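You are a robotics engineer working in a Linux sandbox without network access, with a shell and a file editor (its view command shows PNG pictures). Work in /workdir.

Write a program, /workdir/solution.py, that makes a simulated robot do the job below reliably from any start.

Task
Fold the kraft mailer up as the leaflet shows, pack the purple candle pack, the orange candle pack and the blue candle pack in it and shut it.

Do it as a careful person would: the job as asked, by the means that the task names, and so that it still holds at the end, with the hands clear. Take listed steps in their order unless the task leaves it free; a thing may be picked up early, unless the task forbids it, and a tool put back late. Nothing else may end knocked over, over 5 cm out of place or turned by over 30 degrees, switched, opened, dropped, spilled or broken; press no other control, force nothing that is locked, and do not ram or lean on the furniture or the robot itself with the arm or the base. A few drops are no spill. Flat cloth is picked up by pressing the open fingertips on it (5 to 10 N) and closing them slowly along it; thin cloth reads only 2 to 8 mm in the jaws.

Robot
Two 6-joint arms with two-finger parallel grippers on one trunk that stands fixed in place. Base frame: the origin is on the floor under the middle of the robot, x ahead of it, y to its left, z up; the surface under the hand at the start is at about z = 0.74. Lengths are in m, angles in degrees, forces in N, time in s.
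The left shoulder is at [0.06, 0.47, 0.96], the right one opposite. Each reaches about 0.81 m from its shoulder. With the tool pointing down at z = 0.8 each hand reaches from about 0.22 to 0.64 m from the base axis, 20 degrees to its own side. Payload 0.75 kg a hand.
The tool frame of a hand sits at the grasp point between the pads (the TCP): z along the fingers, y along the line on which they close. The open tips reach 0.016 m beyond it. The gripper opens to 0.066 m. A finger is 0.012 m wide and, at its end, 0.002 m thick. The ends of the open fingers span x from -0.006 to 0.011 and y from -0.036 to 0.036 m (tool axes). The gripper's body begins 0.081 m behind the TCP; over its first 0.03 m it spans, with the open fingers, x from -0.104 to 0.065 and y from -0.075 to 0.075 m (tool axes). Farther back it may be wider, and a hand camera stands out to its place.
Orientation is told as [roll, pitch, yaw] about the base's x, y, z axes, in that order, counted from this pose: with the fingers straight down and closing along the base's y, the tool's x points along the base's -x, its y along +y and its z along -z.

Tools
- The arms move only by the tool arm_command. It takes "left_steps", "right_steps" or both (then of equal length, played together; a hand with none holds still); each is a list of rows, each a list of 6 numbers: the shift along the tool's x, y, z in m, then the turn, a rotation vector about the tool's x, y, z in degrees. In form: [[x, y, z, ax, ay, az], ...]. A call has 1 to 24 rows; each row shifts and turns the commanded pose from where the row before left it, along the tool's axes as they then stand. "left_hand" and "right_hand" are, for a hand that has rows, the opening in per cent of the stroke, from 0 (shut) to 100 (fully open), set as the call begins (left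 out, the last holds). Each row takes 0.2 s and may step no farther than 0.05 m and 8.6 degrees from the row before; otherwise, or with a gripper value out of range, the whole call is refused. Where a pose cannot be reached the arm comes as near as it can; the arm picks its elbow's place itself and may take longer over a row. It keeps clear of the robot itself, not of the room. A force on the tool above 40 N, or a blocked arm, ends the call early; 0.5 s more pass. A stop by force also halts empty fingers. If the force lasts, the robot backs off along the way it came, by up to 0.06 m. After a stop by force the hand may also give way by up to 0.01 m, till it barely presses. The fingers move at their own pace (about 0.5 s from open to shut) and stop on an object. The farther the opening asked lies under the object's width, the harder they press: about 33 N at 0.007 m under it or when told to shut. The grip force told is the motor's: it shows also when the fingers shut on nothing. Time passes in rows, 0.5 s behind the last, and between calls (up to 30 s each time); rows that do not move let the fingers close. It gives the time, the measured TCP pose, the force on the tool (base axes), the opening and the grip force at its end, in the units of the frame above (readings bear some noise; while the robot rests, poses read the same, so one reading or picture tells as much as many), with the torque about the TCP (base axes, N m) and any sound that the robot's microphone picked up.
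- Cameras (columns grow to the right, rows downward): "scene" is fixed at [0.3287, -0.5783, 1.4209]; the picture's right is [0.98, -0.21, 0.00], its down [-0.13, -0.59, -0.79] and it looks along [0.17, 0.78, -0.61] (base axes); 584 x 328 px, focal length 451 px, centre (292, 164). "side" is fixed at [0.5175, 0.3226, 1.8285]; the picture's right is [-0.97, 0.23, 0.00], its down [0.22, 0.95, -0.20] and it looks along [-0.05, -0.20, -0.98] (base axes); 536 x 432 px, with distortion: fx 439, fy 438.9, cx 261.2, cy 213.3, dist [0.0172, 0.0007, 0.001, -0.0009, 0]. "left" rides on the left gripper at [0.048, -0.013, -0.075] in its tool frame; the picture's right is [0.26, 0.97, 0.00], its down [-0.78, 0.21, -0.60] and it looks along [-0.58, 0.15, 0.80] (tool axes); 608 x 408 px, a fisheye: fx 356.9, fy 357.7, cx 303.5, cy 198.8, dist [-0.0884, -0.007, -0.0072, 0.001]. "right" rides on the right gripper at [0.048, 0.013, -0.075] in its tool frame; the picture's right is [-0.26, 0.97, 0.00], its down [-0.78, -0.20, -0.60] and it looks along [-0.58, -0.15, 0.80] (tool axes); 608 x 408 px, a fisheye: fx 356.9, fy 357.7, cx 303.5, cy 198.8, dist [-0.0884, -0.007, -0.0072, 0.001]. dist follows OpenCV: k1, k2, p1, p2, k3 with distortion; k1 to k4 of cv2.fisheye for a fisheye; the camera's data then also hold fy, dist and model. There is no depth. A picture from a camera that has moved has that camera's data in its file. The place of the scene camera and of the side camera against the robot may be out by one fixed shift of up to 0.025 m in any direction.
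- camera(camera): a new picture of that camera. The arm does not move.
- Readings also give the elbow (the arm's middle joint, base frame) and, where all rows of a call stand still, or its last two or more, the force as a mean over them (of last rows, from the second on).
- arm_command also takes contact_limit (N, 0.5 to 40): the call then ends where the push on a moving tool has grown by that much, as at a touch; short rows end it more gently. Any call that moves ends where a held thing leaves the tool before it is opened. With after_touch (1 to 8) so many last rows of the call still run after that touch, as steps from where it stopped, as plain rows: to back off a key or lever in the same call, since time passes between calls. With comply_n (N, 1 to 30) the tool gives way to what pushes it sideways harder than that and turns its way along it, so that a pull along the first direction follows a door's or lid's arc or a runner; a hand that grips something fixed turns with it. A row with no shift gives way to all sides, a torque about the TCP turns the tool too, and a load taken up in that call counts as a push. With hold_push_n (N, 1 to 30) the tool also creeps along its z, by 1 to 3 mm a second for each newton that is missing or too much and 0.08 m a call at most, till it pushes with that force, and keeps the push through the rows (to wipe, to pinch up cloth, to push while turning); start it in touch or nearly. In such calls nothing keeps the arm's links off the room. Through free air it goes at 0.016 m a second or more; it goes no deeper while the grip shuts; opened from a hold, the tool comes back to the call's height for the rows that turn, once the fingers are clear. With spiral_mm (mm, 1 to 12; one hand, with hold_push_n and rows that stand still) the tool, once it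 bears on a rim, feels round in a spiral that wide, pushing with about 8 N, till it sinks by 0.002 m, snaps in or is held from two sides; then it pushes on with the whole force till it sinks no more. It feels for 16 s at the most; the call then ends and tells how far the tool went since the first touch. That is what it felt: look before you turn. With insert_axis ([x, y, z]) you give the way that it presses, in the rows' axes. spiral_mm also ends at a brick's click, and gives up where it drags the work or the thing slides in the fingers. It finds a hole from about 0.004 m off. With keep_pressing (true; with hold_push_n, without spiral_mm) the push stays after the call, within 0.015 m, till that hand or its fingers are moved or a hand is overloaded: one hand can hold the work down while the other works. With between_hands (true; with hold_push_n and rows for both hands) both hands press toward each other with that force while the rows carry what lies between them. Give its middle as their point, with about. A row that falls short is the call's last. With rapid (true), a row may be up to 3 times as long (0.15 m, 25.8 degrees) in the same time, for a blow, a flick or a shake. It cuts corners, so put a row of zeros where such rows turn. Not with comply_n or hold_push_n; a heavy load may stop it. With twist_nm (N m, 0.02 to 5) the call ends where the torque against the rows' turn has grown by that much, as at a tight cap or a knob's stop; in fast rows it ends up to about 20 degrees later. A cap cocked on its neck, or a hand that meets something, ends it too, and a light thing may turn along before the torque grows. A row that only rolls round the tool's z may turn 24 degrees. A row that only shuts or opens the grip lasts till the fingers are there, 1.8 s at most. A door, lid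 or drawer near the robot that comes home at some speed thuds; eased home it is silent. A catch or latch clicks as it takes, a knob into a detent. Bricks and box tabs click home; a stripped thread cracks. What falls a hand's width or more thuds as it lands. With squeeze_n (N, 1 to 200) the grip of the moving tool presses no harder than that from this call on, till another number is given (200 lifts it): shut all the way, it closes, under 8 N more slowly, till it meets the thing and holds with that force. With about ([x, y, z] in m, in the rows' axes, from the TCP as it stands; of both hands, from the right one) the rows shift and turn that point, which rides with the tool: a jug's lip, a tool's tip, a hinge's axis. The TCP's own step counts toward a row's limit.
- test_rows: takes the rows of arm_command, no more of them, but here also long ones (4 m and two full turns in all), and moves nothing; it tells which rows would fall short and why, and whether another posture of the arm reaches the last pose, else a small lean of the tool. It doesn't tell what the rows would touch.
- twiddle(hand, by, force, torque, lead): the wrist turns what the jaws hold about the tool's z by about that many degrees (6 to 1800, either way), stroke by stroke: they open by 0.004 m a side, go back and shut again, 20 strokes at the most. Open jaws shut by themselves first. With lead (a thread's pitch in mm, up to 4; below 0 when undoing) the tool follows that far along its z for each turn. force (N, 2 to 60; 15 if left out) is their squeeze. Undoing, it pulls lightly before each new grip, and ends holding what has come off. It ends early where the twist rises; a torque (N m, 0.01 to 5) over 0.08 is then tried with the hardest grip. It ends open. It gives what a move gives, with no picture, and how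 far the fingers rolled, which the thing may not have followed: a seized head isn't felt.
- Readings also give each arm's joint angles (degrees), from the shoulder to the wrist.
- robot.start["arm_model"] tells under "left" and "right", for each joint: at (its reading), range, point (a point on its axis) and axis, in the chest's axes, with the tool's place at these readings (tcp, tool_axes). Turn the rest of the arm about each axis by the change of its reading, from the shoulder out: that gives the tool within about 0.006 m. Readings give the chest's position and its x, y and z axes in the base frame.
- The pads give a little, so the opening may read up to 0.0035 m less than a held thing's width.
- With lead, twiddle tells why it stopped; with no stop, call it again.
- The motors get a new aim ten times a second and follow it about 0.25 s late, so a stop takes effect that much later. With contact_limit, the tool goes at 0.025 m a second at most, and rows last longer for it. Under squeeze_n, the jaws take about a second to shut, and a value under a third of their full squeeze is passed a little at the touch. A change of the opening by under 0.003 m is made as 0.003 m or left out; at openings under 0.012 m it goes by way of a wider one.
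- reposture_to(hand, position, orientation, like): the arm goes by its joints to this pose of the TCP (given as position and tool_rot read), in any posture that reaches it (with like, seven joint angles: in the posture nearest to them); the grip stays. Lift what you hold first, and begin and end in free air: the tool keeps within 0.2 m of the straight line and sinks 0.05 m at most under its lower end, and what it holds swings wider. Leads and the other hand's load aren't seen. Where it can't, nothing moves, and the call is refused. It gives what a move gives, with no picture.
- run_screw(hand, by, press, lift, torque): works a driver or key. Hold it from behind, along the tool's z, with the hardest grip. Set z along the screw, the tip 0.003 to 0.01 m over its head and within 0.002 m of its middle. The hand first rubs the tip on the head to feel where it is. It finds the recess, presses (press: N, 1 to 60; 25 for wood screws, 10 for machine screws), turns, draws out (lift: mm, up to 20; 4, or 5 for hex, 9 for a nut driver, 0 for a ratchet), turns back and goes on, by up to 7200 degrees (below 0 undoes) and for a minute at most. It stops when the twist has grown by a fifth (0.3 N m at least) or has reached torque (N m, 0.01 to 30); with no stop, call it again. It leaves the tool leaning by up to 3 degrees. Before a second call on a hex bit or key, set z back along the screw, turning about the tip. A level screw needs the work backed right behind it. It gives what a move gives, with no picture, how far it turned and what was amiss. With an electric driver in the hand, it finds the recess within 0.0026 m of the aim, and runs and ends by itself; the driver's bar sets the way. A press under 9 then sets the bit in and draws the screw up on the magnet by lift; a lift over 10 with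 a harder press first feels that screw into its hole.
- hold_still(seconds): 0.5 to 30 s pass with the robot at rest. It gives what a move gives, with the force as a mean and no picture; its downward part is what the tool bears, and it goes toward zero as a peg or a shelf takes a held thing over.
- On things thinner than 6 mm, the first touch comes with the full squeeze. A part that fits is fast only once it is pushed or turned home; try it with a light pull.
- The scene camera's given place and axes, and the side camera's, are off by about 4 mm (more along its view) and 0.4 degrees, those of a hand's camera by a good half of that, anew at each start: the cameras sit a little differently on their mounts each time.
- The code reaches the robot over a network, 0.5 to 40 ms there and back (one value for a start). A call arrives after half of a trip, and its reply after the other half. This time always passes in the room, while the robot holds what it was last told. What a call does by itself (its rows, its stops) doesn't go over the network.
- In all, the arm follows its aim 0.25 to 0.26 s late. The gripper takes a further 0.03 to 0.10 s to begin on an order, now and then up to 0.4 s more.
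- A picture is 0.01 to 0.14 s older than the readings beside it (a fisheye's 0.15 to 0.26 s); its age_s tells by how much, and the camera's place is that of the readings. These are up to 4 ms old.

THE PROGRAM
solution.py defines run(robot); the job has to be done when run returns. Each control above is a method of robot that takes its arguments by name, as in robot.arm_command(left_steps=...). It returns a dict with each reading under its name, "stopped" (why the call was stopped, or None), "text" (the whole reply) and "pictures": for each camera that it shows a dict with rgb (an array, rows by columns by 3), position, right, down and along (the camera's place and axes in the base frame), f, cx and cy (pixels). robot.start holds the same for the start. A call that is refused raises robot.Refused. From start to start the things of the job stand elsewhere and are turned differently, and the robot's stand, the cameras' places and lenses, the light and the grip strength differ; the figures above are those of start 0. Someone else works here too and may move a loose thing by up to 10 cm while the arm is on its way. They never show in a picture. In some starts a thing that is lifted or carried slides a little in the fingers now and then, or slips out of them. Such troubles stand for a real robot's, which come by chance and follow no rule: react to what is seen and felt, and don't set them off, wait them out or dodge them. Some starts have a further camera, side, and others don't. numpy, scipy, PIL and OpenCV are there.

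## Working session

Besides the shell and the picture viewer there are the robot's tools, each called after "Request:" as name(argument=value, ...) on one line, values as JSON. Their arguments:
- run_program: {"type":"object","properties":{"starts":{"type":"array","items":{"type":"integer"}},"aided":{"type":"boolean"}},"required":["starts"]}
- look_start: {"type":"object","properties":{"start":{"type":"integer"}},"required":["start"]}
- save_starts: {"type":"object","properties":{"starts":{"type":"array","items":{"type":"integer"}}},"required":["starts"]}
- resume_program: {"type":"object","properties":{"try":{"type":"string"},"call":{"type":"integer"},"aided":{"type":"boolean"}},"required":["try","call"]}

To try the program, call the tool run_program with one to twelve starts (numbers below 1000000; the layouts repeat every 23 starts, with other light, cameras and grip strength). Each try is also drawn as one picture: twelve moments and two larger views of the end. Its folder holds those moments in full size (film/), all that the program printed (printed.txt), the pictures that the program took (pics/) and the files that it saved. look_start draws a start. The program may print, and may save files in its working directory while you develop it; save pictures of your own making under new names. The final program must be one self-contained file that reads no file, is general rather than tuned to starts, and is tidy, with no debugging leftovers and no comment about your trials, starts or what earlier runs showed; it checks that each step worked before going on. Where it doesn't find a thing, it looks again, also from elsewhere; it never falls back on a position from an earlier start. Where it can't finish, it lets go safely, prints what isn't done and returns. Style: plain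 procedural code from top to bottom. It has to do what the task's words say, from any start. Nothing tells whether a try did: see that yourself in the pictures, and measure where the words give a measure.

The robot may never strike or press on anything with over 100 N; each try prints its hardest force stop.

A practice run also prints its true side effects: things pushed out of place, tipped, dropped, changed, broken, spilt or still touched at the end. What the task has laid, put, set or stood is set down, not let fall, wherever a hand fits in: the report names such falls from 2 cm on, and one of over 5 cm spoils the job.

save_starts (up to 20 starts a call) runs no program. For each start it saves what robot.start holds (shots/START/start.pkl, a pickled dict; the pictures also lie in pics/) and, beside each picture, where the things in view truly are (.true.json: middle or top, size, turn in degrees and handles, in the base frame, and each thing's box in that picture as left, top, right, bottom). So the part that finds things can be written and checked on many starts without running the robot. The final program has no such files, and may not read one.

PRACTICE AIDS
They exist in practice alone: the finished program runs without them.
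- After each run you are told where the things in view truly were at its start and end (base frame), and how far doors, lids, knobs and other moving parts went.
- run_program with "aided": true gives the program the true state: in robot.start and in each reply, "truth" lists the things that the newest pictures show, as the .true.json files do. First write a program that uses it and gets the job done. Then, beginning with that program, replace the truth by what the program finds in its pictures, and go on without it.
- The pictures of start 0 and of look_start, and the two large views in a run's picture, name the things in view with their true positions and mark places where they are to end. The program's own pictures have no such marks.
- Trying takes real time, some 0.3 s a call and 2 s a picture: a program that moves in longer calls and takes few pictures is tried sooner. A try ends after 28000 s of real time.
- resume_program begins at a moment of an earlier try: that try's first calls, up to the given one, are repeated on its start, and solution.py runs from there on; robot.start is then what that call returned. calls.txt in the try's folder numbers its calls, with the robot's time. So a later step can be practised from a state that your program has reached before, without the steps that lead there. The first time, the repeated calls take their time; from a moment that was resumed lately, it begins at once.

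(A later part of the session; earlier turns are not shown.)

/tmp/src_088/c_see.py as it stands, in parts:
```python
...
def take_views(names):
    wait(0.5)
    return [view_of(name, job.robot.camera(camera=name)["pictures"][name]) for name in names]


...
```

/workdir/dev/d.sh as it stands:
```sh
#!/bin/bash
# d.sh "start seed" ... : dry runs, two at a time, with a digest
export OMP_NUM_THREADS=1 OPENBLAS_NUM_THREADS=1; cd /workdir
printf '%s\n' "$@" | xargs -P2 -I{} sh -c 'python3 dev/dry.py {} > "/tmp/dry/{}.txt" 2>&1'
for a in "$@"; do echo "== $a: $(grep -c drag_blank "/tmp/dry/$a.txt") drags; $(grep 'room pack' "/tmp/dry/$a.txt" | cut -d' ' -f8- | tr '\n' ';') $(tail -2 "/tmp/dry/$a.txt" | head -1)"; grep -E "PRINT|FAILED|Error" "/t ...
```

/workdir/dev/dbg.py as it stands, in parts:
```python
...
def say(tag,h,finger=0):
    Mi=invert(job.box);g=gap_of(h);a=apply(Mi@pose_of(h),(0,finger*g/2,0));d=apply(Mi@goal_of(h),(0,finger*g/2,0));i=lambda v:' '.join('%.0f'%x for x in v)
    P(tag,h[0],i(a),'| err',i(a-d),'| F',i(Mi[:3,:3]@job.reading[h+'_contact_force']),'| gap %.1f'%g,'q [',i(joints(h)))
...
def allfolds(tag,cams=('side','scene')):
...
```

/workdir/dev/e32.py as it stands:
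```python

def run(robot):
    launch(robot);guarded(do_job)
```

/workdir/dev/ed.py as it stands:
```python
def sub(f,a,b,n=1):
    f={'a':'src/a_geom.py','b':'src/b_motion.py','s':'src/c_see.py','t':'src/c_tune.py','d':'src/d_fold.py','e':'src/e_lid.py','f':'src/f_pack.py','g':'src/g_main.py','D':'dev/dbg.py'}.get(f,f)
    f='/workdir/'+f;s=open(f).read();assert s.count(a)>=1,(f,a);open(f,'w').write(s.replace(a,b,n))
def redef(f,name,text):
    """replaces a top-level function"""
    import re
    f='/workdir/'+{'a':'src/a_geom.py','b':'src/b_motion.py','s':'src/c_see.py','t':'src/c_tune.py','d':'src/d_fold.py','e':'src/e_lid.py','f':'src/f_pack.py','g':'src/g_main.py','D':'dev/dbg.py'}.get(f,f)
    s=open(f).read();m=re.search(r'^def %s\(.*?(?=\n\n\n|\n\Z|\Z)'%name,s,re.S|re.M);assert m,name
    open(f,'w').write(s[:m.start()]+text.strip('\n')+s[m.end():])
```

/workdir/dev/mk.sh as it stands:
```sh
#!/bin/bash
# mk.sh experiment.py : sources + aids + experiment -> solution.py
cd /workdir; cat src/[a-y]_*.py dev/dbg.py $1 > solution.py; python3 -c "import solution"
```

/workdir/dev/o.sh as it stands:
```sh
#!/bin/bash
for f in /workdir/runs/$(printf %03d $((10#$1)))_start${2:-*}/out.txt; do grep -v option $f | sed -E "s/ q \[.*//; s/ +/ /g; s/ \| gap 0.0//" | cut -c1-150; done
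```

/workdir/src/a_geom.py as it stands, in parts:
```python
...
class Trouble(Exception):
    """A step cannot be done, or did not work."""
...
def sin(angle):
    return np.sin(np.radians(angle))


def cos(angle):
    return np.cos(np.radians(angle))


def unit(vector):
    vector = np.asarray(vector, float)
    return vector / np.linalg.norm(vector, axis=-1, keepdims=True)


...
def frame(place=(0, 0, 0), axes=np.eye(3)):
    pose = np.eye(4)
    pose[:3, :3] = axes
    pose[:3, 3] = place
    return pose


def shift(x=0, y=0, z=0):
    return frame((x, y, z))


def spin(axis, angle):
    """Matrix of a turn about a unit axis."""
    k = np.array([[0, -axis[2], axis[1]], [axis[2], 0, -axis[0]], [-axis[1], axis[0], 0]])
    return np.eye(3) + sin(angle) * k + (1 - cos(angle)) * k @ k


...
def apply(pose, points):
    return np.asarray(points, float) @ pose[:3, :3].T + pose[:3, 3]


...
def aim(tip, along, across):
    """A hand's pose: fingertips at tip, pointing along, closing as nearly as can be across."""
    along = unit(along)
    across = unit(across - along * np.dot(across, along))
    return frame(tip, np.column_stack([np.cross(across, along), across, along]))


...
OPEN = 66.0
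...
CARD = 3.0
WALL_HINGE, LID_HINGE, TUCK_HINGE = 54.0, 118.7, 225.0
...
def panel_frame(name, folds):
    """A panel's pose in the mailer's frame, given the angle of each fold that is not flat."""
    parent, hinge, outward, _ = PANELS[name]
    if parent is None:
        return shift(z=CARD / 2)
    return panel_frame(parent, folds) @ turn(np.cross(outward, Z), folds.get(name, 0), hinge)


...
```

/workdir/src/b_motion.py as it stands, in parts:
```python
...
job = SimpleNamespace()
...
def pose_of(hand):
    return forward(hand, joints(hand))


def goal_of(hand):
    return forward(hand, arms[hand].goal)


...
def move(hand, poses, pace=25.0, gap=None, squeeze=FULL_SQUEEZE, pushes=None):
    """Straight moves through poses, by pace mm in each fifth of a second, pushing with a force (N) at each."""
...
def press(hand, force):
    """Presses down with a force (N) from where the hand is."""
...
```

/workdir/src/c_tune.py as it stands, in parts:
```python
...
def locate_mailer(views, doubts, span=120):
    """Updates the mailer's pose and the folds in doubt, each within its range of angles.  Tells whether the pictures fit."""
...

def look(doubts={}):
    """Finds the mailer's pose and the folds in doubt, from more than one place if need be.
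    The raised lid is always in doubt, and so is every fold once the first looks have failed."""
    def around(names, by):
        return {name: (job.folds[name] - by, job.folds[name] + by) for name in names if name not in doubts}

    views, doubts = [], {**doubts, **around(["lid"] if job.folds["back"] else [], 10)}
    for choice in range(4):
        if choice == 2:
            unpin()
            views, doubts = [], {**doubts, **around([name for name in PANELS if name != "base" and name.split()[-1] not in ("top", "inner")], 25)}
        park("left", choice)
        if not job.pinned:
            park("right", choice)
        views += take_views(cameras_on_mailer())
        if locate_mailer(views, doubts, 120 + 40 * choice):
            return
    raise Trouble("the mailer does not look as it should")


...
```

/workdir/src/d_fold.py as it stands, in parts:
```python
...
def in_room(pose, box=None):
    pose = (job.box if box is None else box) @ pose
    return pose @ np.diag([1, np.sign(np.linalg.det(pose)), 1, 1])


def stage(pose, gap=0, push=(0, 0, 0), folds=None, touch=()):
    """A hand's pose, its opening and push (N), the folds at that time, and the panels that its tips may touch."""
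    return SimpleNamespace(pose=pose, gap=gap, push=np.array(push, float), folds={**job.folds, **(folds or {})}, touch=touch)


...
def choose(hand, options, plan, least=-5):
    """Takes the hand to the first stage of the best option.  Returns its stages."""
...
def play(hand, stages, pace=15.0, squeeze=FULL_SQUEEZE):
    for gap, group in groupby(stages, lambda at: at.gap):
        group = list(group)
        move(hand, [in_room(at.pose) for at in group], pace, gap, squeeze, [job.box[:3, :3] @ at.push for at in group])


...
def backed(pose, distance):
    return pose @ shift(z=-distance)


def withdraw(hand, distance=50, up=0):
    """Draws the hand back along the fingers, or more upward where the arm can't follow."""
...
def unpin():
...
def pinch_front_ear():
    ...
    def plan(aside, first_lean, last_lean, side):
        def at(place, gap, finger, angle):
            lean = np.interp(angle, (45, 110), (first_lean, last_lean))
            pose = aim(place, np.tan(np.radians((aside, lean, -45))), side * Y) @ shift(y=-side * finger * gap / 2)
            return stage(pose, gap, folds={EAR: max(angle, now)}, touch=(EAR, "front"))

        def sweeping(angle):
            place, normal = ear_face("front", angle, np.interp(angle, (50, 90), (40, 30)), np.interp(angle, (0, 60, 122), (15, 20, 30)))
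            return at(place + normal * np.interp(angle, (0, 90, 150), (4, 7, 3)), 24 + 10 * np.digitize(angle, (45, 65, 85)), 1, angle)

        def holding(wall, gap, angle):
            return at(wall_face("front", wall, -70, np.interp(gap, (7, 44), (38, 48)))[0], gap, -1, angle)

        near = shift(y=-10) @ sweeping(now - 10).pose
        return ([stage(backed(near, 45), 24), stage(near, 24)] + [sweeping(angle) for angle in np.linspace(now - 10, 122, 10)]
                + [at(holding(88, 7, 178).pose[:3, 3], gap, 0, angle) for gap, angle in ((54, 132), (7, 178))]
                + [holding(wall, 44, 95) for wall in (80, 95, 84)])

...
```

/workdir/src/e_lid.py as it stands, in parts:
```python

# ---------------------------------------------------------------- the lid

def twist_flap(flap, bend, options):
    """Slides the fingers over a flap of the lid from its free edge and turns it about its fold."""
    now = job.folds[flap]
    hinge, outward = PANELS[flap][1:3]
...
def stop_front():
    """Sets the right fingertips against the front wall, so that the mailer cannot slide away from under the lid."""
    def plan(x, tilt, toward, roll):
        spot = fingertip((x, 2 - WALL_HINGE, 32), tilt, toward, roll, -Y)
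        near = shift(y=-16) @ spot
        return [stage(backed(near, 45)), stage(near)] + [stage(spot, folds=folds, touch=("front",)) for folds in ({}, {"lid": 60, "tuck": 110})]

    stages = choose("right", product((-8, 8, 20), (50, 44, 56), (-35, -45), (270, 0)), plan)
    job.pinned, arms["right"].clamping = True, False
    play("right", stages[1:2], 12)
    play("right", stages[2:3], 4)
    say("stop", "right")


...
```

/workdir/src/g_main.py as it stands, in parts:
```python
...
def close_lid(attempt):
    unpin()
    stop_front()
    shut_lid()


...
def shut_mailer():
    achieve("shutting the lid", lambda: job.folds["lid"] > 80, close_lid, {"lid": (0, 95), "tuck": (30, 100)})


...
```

```bash
cd /workdir; python3 - <<'E'
import sys;sys.path.insert(0,'dev')
from ed import *
redef('e','shut_lid','''
def shut_lid(tucked=116):
    """Folds the tuck flap in with one finger and the lid down with the other till the flap is inside, and presses the lid home.
    The flap has to pass between the front wall and the packs, so the hand is led by what it lags behind."""
    lid, now = job.folds["lid"], job.folds["tuck"]

    def plan(x, lean, side):
        def at(angle, tuck, on_tuck, push, gap=None, finger=0, tilt=None):
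            folds = {**job.folds, "lid": angle, "tuck": tuck}
            behind = apply(panel_frame("lid", folds), (x, TUCK_HINGE - 46, -CARD))
            ahead = apply(panel_frame("tuck", folds), (x, TUCK_HINGE + on_tuck, -CARD))
            across = unit(ahead - behind) if tilt is None else np.array([0, -cos(tilt), sin(tilt)])
            gap = np.linalg.norm(ahead - behind) if gap is None else gap
            middle = ((behind + ahead) / 2, ahead - across * gap / 2, behind + across * gap / 2)[finger]
            pose = aim(middle, spin(across, lean) @ np.cross(across, -X), side * across)
            force = push * np.clip((angle - lid) / 20, 0, 1) * np.array([0, -0.25 * cos(angle), -1])
            return stage(pose, gap, force, {"lid": angle, "tuck": max(tuck, now)}, ("lid", "tuck"))

        def sweeping(angle, tuck):
            angle = max(angle, lid)
            clear_of_lid = 180 - job.folds["back"] - angle - np.degrees(np.arcsin((44 * sin(tuck) + 2) / OPEN))
            return at(angle, tuck, 44, 4, OPEN, 1, min(42, clear_of_lid))

        sweep = [sweeping(*step) for step in np.linspace((0, now - 15), (12, max(82, now + 15)), 4)]
        carry = [at(max(lid + 0.1 * angle, angle), tuck, on_tuck, push) for angle, tuck, on_tuck, push in (
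            (18, 98, 44, 5), (25, 110, 42, 6), (33, tucked, 39, 7), (42, tucked, 36, 7), (49, tucked, 34, 7),
            (55, tucked, 32, 8), (61, tucked, 30, 8), (66, tucked - 3, 28, 8), (71, 106, 26, 8))]
        home = [at(angle, 100, 0, 8, gap, -1, tilt) for angle, gap, tilt in ((73, 54, -8), (77, 58, 10), (83, 58, 16), (90, 58, 12))]
        return [stage(backed(sweep[0].pose, 45), OPEN)] + sweep + carry + home

    stages, lead = choose("left", product((-22, -32), (35, 45, 25), (1, -1)), plan), np.zeros(3)
    play("left", stages[1:6], 8)
    for index, at in enumerate(stages[6:14]):
        move("left", [frame(lead) @ in_room(at.pose)], 6, at.gap, pushes=[job.box[:3, :3] @ at.push])
        job.folds = dict(at.folds)
        say("carried %d" % at.folds["lid"], "left")
        if index in (2, 5):
            locate_mailer(take_views(list(job.mounts)), {**around(["lid"], 15), **around(["tuck"], 25)}, 20)
        if index == 5 and apply(panel_frame("tuck", job.folds), TUCK_EDGE)[1] < -WALL_HINGE - 5:
            play("left", stages[10::-1], 8)
            raise Trouble("the tuck flap has missed the mailer")
        lead = np.clip(lead + 0.7 * (in_room(at.pose) - pose_of("left"))[:3, 3], -10, 10)
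    allfolds("carried 71")
    play("left", stages[14:], 6)
    press("left", 15)
    allfolds("home")
    if pose_of("left")[2, 3] - goal_of("left")[2, 3] > 3:
        press("left", 26)
        allfolds("harder")
    withdraw("left", 60, 15)
    unpin()
    job.folds.update({"lid": 90, "tuck": 30})
''')
sub('e','''# ---------------------------------------------------------------- the lid
''','''# ---------------------------------------------------------------- the lid

TUCK_EDGE = (0, 284.5, 0)

''')
sub('t','''def look(doubts={}):
    """Finds the mailer's pose and the folds in doubt, from more than one place if need be.
    The raised lid is always in doubt, and so is every fold once the first looks have failed."""
    def around(names, by):
        return {name: (job.folds[name] - by, job.folds[name] + by) for name in names if name not in doubts}

    views, doubts = [], {**doubts, **around(["lid"] if job.folds["back"] else [], 10)}''','''def around(names, by, but=()):
    return {name: (job.folds[name] - by, job.folds[name] + by) for name in names if name not in but}


def look(doubts={}):
    """Finds the mailer's pose and the folds in doubt, from more than one place if need be.
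    The raised lid is always in doubt, and so is every fold once the first looks have failed."""
    views, doubts = [], {**doubts, **around(["lid"] if job.folds["back"] else [], 10, doubts)}''')
sub('t','''not in ("top", "inner")], 25)}''','''not in ("top", "inner")], 25, doubts)}''')
sub('g','{"lid": (0, 95), "tuck": (30, 100)})','{"lid": (0, 95), "tuck": (-10, 100)}, 4)')
E
dev/o.sh 90 7 | awk '/MARK walls/{f=1} f' | cut -c1-200 | head -20; cat dev/sv.py | cut -c1-200; grep -n option runs/090_start7/out.txt | tail -12 | cut -c1-120; for s in 0 2 3; do dev/o.sh 90 $s | grep -A4 " ear l" | grep -v "!!\|look" | cut -c1-150; done
```

```text
#372 t588 MARK walls
#378 t594 [29] look (388 235 -93) d(5 -2 -0) E(2 -2 0) 453 0.93 
#380 t598 pin r 92 1 6 | err 0 1 0 | F 14 -6 28
#386 t608 [30] look (387 237 -93) d(-2 -1 -0) E(1 1 0) 244 0.98 
#387 t613 ear l -66 46 23 | err -0 2 4 | F -2 -1 -4
#389 t620 [31] ~held (383 238 -93) ba=74 Lfrea=-4 Lbaea=162
#396 t629 [32] LOOK (387 237 -93) d(-0 -0 0) E(1 0 0) 384 0.78 ba=74/74 li=1/1 Lfrea*=-15/-4 Lbaea=97 2s
#401 t637 [33] look (388 238 -93) d(-1 1 0) E(3 1 0) 271 0.90 
#403 t641 nudge l -112 43 109 | err 0 -0 2 | F 0 13 -3
#404 t641 [34] ~nudged (383 239 -93) ba=92 Lwi=24
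#411 t649 [35] LOOK (388 236 -93) d(2 -1 0) E(2 -1 0) 282 0.79 ba=90/90 li=2/1 Lbaea=95 Lwi*=-1/12 1s
#411 t649 PRINT Trouble with folding in a front ear: the left hand finds no room to work.
#421 t666 [36] LOOK (387 237 -93) d(-0 -0 -0) E(1 -1 0) 509 0.87 fr=88/88 li=0/1 Lfrea=-3/-4 Lwi*=-1/12 2s
#427 t674 [37] look (388 235 -93) d(1 0 0) E(1 -2 0) 378 0.91 Lwi*=-1/12 
#429 t678 pin r 92 0 6 | err -0 0 0 | F 6 -1 25
#429 t678 PRINT Trouble with folding in a front ear: the left hand finds no room to work.
#439 t693 [38] LOOK (388 237 -93) d(-1 -0 -0) E(1 -1 0) 514 0.88 fr=88/88 li=0/1 Lfrea=-3/-4 Lwi*=-1/12 2s
#445 t702 [39] look (388 235 -93) d(1 0 0) E(1 -2 0) 373 0.89 Lwi*=-1/12 
#447 t706 pin r 92 0 6 | err 0 0 0 | F 9 -3 25
#447 t706 PRINT Trouble with folding in a front ear: the left hand finds no room to work.
import sys;sys.path.insert(0,'/workdir/dev');import off;from off import *
src=open('/workdir/dev/dry.py').read();s=int(sys.argv[2])
exec(src[src.index('class Dry'):src.index('_feel=')])
state(int(sys.argv[1]),s,sys.argv[3]);job.place=job.box;job.robot=Dry(s);off.still_there=lambda:True;D.aided=False;off.say=lambda *a:0;off.note_option=lambda *a:0
def S(f,*a):
    keep=off.choose;off.choose=survey
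    try: f(*a)
    except Trouble: pass
    off.choose=keep
for e in sys.argv[4:]: exec(e)
216:#447 t706   option (27, 21, 10, 1) card 5 arm -inf
217:#447 t706   option (27, 21, 10, -1) card 6 arm -inf
218:#447 t706   option (27, 21, 4, 1) card 5 arm -inf
219:#447 t706   option (27, 21, 4, -1) card 6 arm -inf
220:#447 t706   option (14, 25, 10, 1) card 4 arm -inf
221:#447 t706   option (14, 25, 10, -1) card 6 arm -inf
222:#447 t706   option (14, 25, 4, 1) card 4 arm -inf
223:#447 t706   option (14, 25, 4, -1) card 6 arm -inf
224:#447 t706   option (14, 21, 10, 1) card 4 arm -inf
225:#447 t706   option (14, 21, 10, -1) card 6 arm -inf
226:#447 t706   option (14, 21, 4, 1) card 3 arm -inf
227:#447 t706   option (14, 21, 4, -1) card 6 arm -inf
#526 t737 ear l -66 47 24 | err 0 3 4 | F -2 -3 1
#528 t745 [42] ~held (396 234 -93) ba=73 Lbaea=165
#536 t753 [43] LOOK (392 237 -93) d(0 -0 -0) E(-0 -0 0) 575 0.89 ba=72/73 li=1/-0 Lbaea=99 Rwi*=0/-6 2s
#544 t767 nudge l -112 42 109 | err 0 -0 2 | F -1 12 1
--
#568 t804 ear l -69 -54 40 | err 1 -1 1 | F 1 2 -0 | gap 7.7
#569 t804 [48] ~held (396 234 -93) Lfrea=172 Rwi=-6
#577 t812 [49] LOOK (392 237 -93) d(1 -0 -0) E(0 -0 0) 569 0.91 fr=88/88 li=1/2 Lfrea=100 Rwi*=0/-6 2s
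#577 t812 MARK ears
--
#692 t985 ear l -67 47 21 | err -1 2 1 | F -1 2 2
#694 t992 [61] ~held (382 161 85) Lbaea=172 Lwi=-6
#702 t1002 [62] LOOK (379 163 86) d(1 -0 -0) E(2 -1 -1) 386 0.87 ba=87/89 li=3/1 Lbaea=103/102 Lwi*=0/-6 2s
#716 t1028 ear l -70 -52 40 | err 0 2 0 | F 1 -4 -1 | gap 8.2
#717 t1028 [64] ~held (381 161 85) Lfrea=172
#725 t1036 [65] LOOK (379 164 86) d(-0 -1 -0) E(2 -1 -1) 428 0.85 fr=91/90 li=2/1 Lfrea=96 Lwi*=0/-6 2s
#725 t1036 MARK ears2
#410 t622 ear l -68 45 24 | err -2 2 5 | F -0 -3 -2
#412 t629 [30] ~held (390 232 -94) ba=72 Lbaea=161
#420 t638 [31] LOOK (393 238 -94) d(0 1 0) E(-1 1 0) 589 0.95 ba=72/72 li=1/1 Lbaea=97 2s
#428 t651 nudge l -112 42 108 | err 0 -0 1 | F 0 12 -0
--
#451 t687 ear l -70 -54 43 | err -0 -1 3 | F -1 0 0 | gap 11.5
#452 t687 [36] ~held (391 232 -94) fr=82 Lfrea=165
#460 t695 [37] LOOK (394 238 -94) d(-1 3 -0) E(-1 1 -0) 553 0.95 fr=88/88 li=2/1 Lfrea=95 2s
#460 t695 MARK ears
--
#576 t865 ear l -66 48 22 | err -1 3 2 | F -1 2 4
#578 t873 [49] ~held (385 161 85) Lbaea=172
#586 t881 [50] LOOK (390 170 86) d(-2 -2 -0) E(1 3 -1) 417 0.93 ba=89/89 li=0/0 Lbaea=102/102 2s
#600 t907 ear l -68 -52 42 | err 2 2 2 | F 1 1 -0 | gap 7.8
#601 t907 [52] ~held (386 161 85) Lfrea=172
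#609 t916 [53] LOOK (391 169 85) d(-1 -2 0) E(1 2 -0) 493 0.97 fr=94/90 li=1/0 Lfrea=103/99 2s
#609 t916 MARK ears2
#448 t657 ear l -68 46 23 | err -2 2 4 | F -2 -2 -4
#450 t664 [36] ~held (388 237 -94) ba=73 Lbaea=163
#458 t673 [37] LOOK (393 237 -94) d(2 0 0) E(2 2 -0) 709 0.98 ba=73/73 li=1/1 Lbaea=96 2s
#466 t686 nudge l -112 43 108 | err -0 -0 1 | F 0 13 -3
--
#489 t722 ear l -72 -53 42 | err -2 0 2 | F -2 2 -0 | gap 7.3
#490 t722 [42] ~held (388 238 -94) Lfrea=172
#498 t730 [43] LOOK (393 237 -94) d(1 1 -0) E(2 2 -0) 627 0.93 fr=88/88 li=3/2 Lfrea=98 2s
#498 t730 MARK ears
--
#615 t905 ear l -68 47 21 | err -2 3 1 | F -1 3 4
#617 t913 [55] ~held (381 167 85) Lbaea=172
#625 t922 [56] LOOK (386 167 85) d(2 -2 -1) E(2 2 0) 409 0.72 ba=88/89 li=7/1 Lbaea=105/102 2s
#639 t947 ear l -70 -51 42 | err 1 2 2 | F -0 0 -2 | gap 7.6
#640 t947 [58] ~held (381 166 85) Lfrea=172
#648 t956 [59] LOOK (385 165 84) d(0 -1 0) E(1 2 1) 608 0.97 fr=91/90 li=1/1 Lfrea=97/99 2s
#648 t956 MARK ears2
```

```bash
cd /workdir; export OMP_NUM_THREADS=1; for s in 7 0 3; do python3 dev/sv.py 90 $s walls 'job.folds.update({"left back ear":95,"back":90,EAR:-4});pin((80,0),(92,0));print(where(job.box),arms["left"].offset);S(pinch_front_ear)' 2>&1 | cut -c1-170 | sed -n '1,200p' | awk 'NR<2 || /25, 10|21, 4/'; done
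```

```text
(390 239 -92) [ 0.4404 -0.2098 -0.1264 -1.7388 -0.94    2.2878]
(20, 25, 10, 1) 6 stage 5 left front ear | arm -75 q6=-246@15 / -7 slab@1
(20, 25, 10, -1) 8 stage 3 left front ear | arm -7 slab@1 / -73 q6=-244@15
(20, 21, 4, 1) 5 stage 4 left front ear | arm -34 q6=205@1 / -2 slab@1
(20, 21, 4, -1) 6 stage 3 left front ear | arm -1 slab@1 / -34 q6=205@1
(27, 25, 10, 1) 7 stage 3 left front ear | arm -55 q6=-226@15 / -8 slab@1
(27, 25, 10, -1) 7 stage 3 left front ear | arm -9 slab@0 / -54 q6=-225@15
(27, 21, 4, 1) 5 stage 3 left front ear | arm -27 q6=198@1 / -2 slab@1
(27, 21, 4, -1) 5 stage 3 left front ear | arm -2 slab@1 / -28 q6=199@1
(14, 25, 10, 1) 4 stage 7 left front ear | arm -98 q6=-269@16 / -8 slab@1
(14, 25, 10, -1) 6 stage 7 left front ear | arm -9 slab@1 / -96 q6=-267@15
(14, 21, 4, 1) 3 stage 8 left front ear | arm -45 q6=216@1 / -2 slab@1
(14, 21, 4, -1) 6 stage 3 left front ear | arm -2 slab@1 / -45 q6=216@1
(393 239 -93) [ 0.7092 -0.0722 -0.1482 -0.0744  2.1986  0.4752]
(20, 25, 10, 1) 6 stage 5 left front ear | arm -75 q6=-246@15 / -3 slab@1
(20, 25, 10, -1) 8 stage 3 left front ear | arm -4 slab@0 / -73 q6=-244@15
(20, 21, 4, 1) 5 stage 4 left front ear | arm -32 q6=203@1 / 3 slab@1
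(20, 21, 4, -1) 6 stage 3 left front ear | arm 1 slab@1 / -33 q6=204@1
(27, 25, 10, 1) 7 stage 3 left front ear | arm -55 q6=-226@15 / -5 slab@0
(27, 25, 10, -1) 7 stage 3 left front ear | arm -5 slab@0 / -54 q6=-225@15
(27, 21, 4, 1) 5 stage 3 left front ear | arm -26 q6=197@1 / 1 slab@0
(27, 21, 4, -1) 5 stage 3 left front ear | arm 2 slab@0 / -27 q6=198@1
(14, 25, 10, 1) 4 stage 7 left front ear | arm -97 q6=-268@15 / -5 slab@1
(14, 25, 10, -1) 6 stage 7 left front ear | arm -6 slab@1 / -95 q6=-266@15
(14, 21, 4, 1) 3 stage 8 left front ear | arm -43 q6=214@1 / 1 slab@1
(14, 21, 4, -1) 6 stage 3 left front ear | arm 2 slab@1 / -43 q6=214@1
(393 240 -94) [-0.2771 -0.2618  0.2699 -0.1407 -1.3847  0.515 ]
(20, 25, 10, 1) 6 stage 5 left front ear | arm -73 q6=-244@15 / -2 slab@0
(20, 25, 10, -1) 8 stage 3 left front ear | arm -3 slab@0 / -72 q6=-243@15
(20, 21, 4, 1) 5 stage 4 left front ear | arm -30 q6=201@1 / 4 slab@1
(20, 21, 4, -1) 6 stage 3 left front ear | arm 4 slab@0 / -31 q6=202@1
(27, 25, 10, 1) 7 stage 3 left front ear | arm -55 q6=-226@15 / -1 slab@0
(27, 25, 10, -1) 7 stage 3 left front ear | arm -3 slab@1 / -54 q6=-225@15
(27, 21, 4, 1) 5 stage 3 left front ear | arm -24 q6=195@1 / 5 slab@0
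(27, 21, 4, -1) 5 stage 3 left front ear | arm 5 slab@1 / -25 q6=196@1
(14, 25, 10, 1) 4 stage 7 left front ear | arm -95 q6=-266@15 / -3 slab@1
(14, 25, 10, -1) 6 stage 7 left front ear | arm -3 slab@1 / -93 q6=-264@15
(14, 21, 4, 1) 3 stage 8 left front ear | arm -40 q6=211@1 / 4 slab@1
(14, 21, 4, -1) 6 stage 3 left front ear | arm 3 slab@1 / -41 q6=212@1
```

```bash
cd /workdir; export OMP_NUM_THREADS=1; python3 - <<'E'
import sys;sys.path.insert(0,'dev')
from ed import *
sub('d','lean = np.interp(angle, (45, 110), (first_lean, last_lean))','lean = np.interp(angle, (0, 25, 45, 110), (first_lean - 7, first_lean, first_lean, last_lean))')
sub('d','near = shift(y=-10) @ sweeping(now - 10).pose','near = shift(y=-7) @ sweeping(now - 10).pose')
E
grep -h "\] LOOK" runs/08[68]_start*/out.txt | grep "Lbaea=" | grep -v "fr=" | awk '{print $5,$6,$7}' | sort | uniq -c | sort -k2 | awk '{printf "%s%s%s ",$2,$3,$4}'; echo; for p in "388,237,-93" "374,256,-97"; do python3 dev/sv.py 90 7 walls "job.box=on_table($p);"'job.folds.update({"left back ear":95,"back":90,EAR:-12});pin((80,0),(92,0));print(where(job.box));S(pinch_front_ear)' 2>&1 | cut -c1-170 | awk 'NR<2 || /, 1\)/'; done; grep -n "195\|835" src/*.py | cut -c1-160; sed -n '/^def arm_points/,/^$/p' src/a_geom.py
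```

```text
(361223-80) (361224-80) (361225-80) (373225-82) (373226-82) (374250-97) (374251-97) (374257-96) (37916385) (38116585) (38416686) (38616586) (38616785) (386234-93) (386235-93) (387241-92) (38816785) (38816885) (38816985) (388236-91) (388237-91) (388241-92) (388242-92) (38916686) (38916786) (38917185) (39016485) (39017185) (390234-94) (390235-94) (390236-94) (390242-93) (390243-91) (390245-92) (39116685) (39116686) (39116785) (391236-92) (391241-92) (391242-93) (392235-93) (392235-94) (392236-93) (392237-93) (392239-93) (392240-93) (392242-92) (392243-93) (393234-93) (393236-94) (393238-94) (393241-93) (394233-94) (394234-94) (394238-94) (394240-92) (394240-93) (394241-92) (394245-93) (395233-93) (395238-93) (396238-93) (396244-94) (396245-94) (397233-94) (397245-94) (398233-94) (402240-100) (404239-100) (405240-100) 
(388 237 -93)
(20, 25, 10, 1) 4 stage 3 left front ear | arm -37 q6=208@5 / 1 slab@1
(20, 25, 4, 1) 4 stage 3 left front ear | arm -37 q6=208@5 / 1 slab@1
(20, 21, 10, 1) 2 stage 3 left front ear | arm -18 q6=189@5 / 8 slab@1
(20, 21, 4, 1) 2 stage 3 left front ear | arm -18 q6=189@5 / 8 slab@1
(27, 25, 10, 1) 4 stage 3 left front ear | arm -28 q6=199@5 / 4 slab@1
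(27, 25, 4, 1) 4 stage 3 left front ear | arm -28 q6=199@5 / 4 slab@1
(27, 21, 10, 1) 3 stage 3 left front ear | arm -15 q6=186@5 / 10 slab@1
(27, 21, 4, 1) 3 stage 3 left front ear | arm -15 q6=186@5 / 10 slab@1
(14, 25, 10, 1) 4 stage 8 left front ear | arm -51 q6=222@5 / 1 slab@1
(14, 25, 4, 1) 3 stage 8 left front ear | arm -51 q6=222@5 / 1 slab@1
(14, 21, 10, 1) 2 stage 3 left front ear | arm -24 q6=195@5 / 9 slab@1
(14, 21, 4, 1) 2 stage 3 left front ear | arm -24 q6=195@5 / 9 slab@1
(374 256 -97)
(20, 25, 10, 1) 4 stage 3 left front ear | arm -33 q6=204@5 / 1 slab@1
(20, 25, 4, 1) 4 stage 3 left front ear | arm -33 q6=204@5 / 1 slab@1
(20, 21, 10, 1) 2 stage 3 left front ear | arm -16 q6=187@5 / 7 slab@1
(20, 21, 4, 1) 2 stage 3 left front ear | arm -16 q6=187@5 / 7 slab@1
(27, 25, 10, 1) 4 stage 3 left front ear | arm -25 q6=196@5 / 4 slab@1
(27, 25, 4, 1) 4 stage 3 left front ear | arm -25 q6=196@5 / 4 slab@1
(27, 21, 10, 1) 3 stage 3 left front ear | arm -13 q6=184@5 / 11 slab@1
(27, 21, 4, 1) 3 stage 3 left front ear | arm -13 q6=184@5 / 11 slab@1
(14, 25, 10, 1) 4 stage 8 left front ear | arm -45 q6=216@5 / 0 slab@1
(14, 25, 4, 1) 3 stage 8 left front ear | arm -45 q6=216@5 / 0 slab@1
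(14, 21, 10, 1) 2 stage 3 left front ear | arm -21 q6=192@5 / 5 slab@1
(14, 21, 4, 1) 2 stage 3 left front ear | arm -21 q6=192@5 / 5 slab@1
src/b_motion.py:237:    return min(own[:, 2].min() - TABLE, np.maximum(own[:, 0] - 195, own[:, 2] - 835).min(),
src/b_motion.py:319:                room = min(room, np.maximum(points[:, 0] - 195, points[:, 2] - 835).min(), theirs.query(points)[0].min() - 20,
src/d_fold.py:547:TURN_BACK = ((400, 190, 110), (410, 210, 145), (420, 215, 180), (420, 210, 215), (410, 195, 240), (400, 180, 265))
def arm_points(hand, q, gap):
    """Points on the hand and the forearm."""
    pose, joints, axes = arm_links(hand, q)
    ring = [side * 33 * axes[4] + up * 24 * np.cross(axes[3], axes[4]) for side in (-1, 1) for up in (-1, 1)]
    forearm = [joints[3] - back * axes[3] + offset for back in range(0, 300, 25) for offset in ring]
    return np.vstack([hand_corners(pose, gap), forearm])
```

```bash
cd /workdir; export OMP_NUM_THREADS=1; cat dev/lid.py | cut -c1-200; python3 dev/lid.py 90 0 2>&1 | tail -25 | cut -c1-170; dev/mk.sh dev/e32.py; dev/d.sh "7 1" "14 2"
```

```text
import sys;sys.path.insert(0,'/workdir/dev');import off;from off import *
src=open('/workdir/dev/dry.py').read();s=int(sys.argv[2])
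exec(src[src.index('class Dry'):src.index('_feel=')])
state(int(sys.argv[1]),s,'tuck');job.robot=Dry(s);off.still_there=lambda:True;D.aided=False;off.say=lambda *a:0
for e in sys.argv[3:]: exec(e)
close_lid(0)
#0 t1685   option (-8, 56, -45, 270) card 6 arm -inf
#0 t1685   option (-8, 56, -45, 0) card 7 arm -inf
#0 t1685   option (8, 50, -35, 0) card 2 arm 9
#0 t1685   option (8, 50, -45, 270) card 5 arm -inf
#0 t1685   option (8, 50, -45, 0) card 5 arm -inf
#0 t1685   option (8, 44, -45, 270) card 3 arm 10
#0 t1685   option (8, 56, -45, 270) card 5 arm -inf
#0 t1685   option (8, 56, -45, 0) card 6 arm -inf
#0 t1685   option (20, 50, -45, 270) card 5 arm -inf
#0 t1685   option (20, 50, -45, 0) card 5 arm -inf
#0 t1685   option (20, 44, -45, 270) card 4 arm 10
#0 t1685   option (20, 56, -45, 270) card 5 arm -inf
#0 t1685   option (20, 56, -45, 0) card 6 arm -inf
#0 t1696   option (-22, 35, 1) card 8 arm 2
#0 t1696   option (-22, 35, -1) card 8 arm 5
#0 t1696   option (-22, 45, 1) card 8 arm 19
#0 t1696   option (-22, 45, -1) card 8 arm 19
Traceback (most recent call last):
  File "/workdir/dev/lid.py", line 6, in <module>
    close_lid(0)
    ~~~~~~~~~^^^
  File "sources", line 2122, in close_lid
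  File "sources", line 1798, in shut_lid
  File "sources", line 658, in take_views
AttributeError: 'Dry' object has no attribute 'camera'
== 7 1: 1 drags; 178 47;165 46;158 37; #572 t1341 real 75
#572 t1341 PRINT The mailer is folded, packed and shut.
== 14 2: 5 drags; 104 37;53 25;6 3; #605 t1398 real 86
#605 t1398 PRINT The mailer is folded, packed and shut.
```

```bash
cd /workdir; sed -i 's/product((-8, 8, 20), (50, 44, 56), (-35, -45), (270, 0))/product((0, 8), (50, 44, 38), (-35, -45), (270, 0))/' src/e_lid.py; export OMP_NUM_THREADS=1; python3 dev/lid.py 90 2 'off.take_views=lambda n:[];off.locate_mailer=lambda *a:1' 2>&1 | grep -v inf | tail -12 | cut -c1-170; dev/mk.sh dev/e32.py
```

```text
#0 t1544   option (0, 50, -35, 270) card -4 arm 8
#0 t1544   option (0, 50, -35, 0) card 2 arm 8
#0 t1544   option (0, 44, -45, 0) card 2 arm 3
#0 t1544   option (8, 50, -35, 0) card 2 arm 8
#0 t1544   option (8, 44, -45, 270) card 3 arm 10
#0 t1556   option (-22, 45, 1) card 8 arm 9
#0 t1556   option (-22, 45, -1) card 8 arm 18
```

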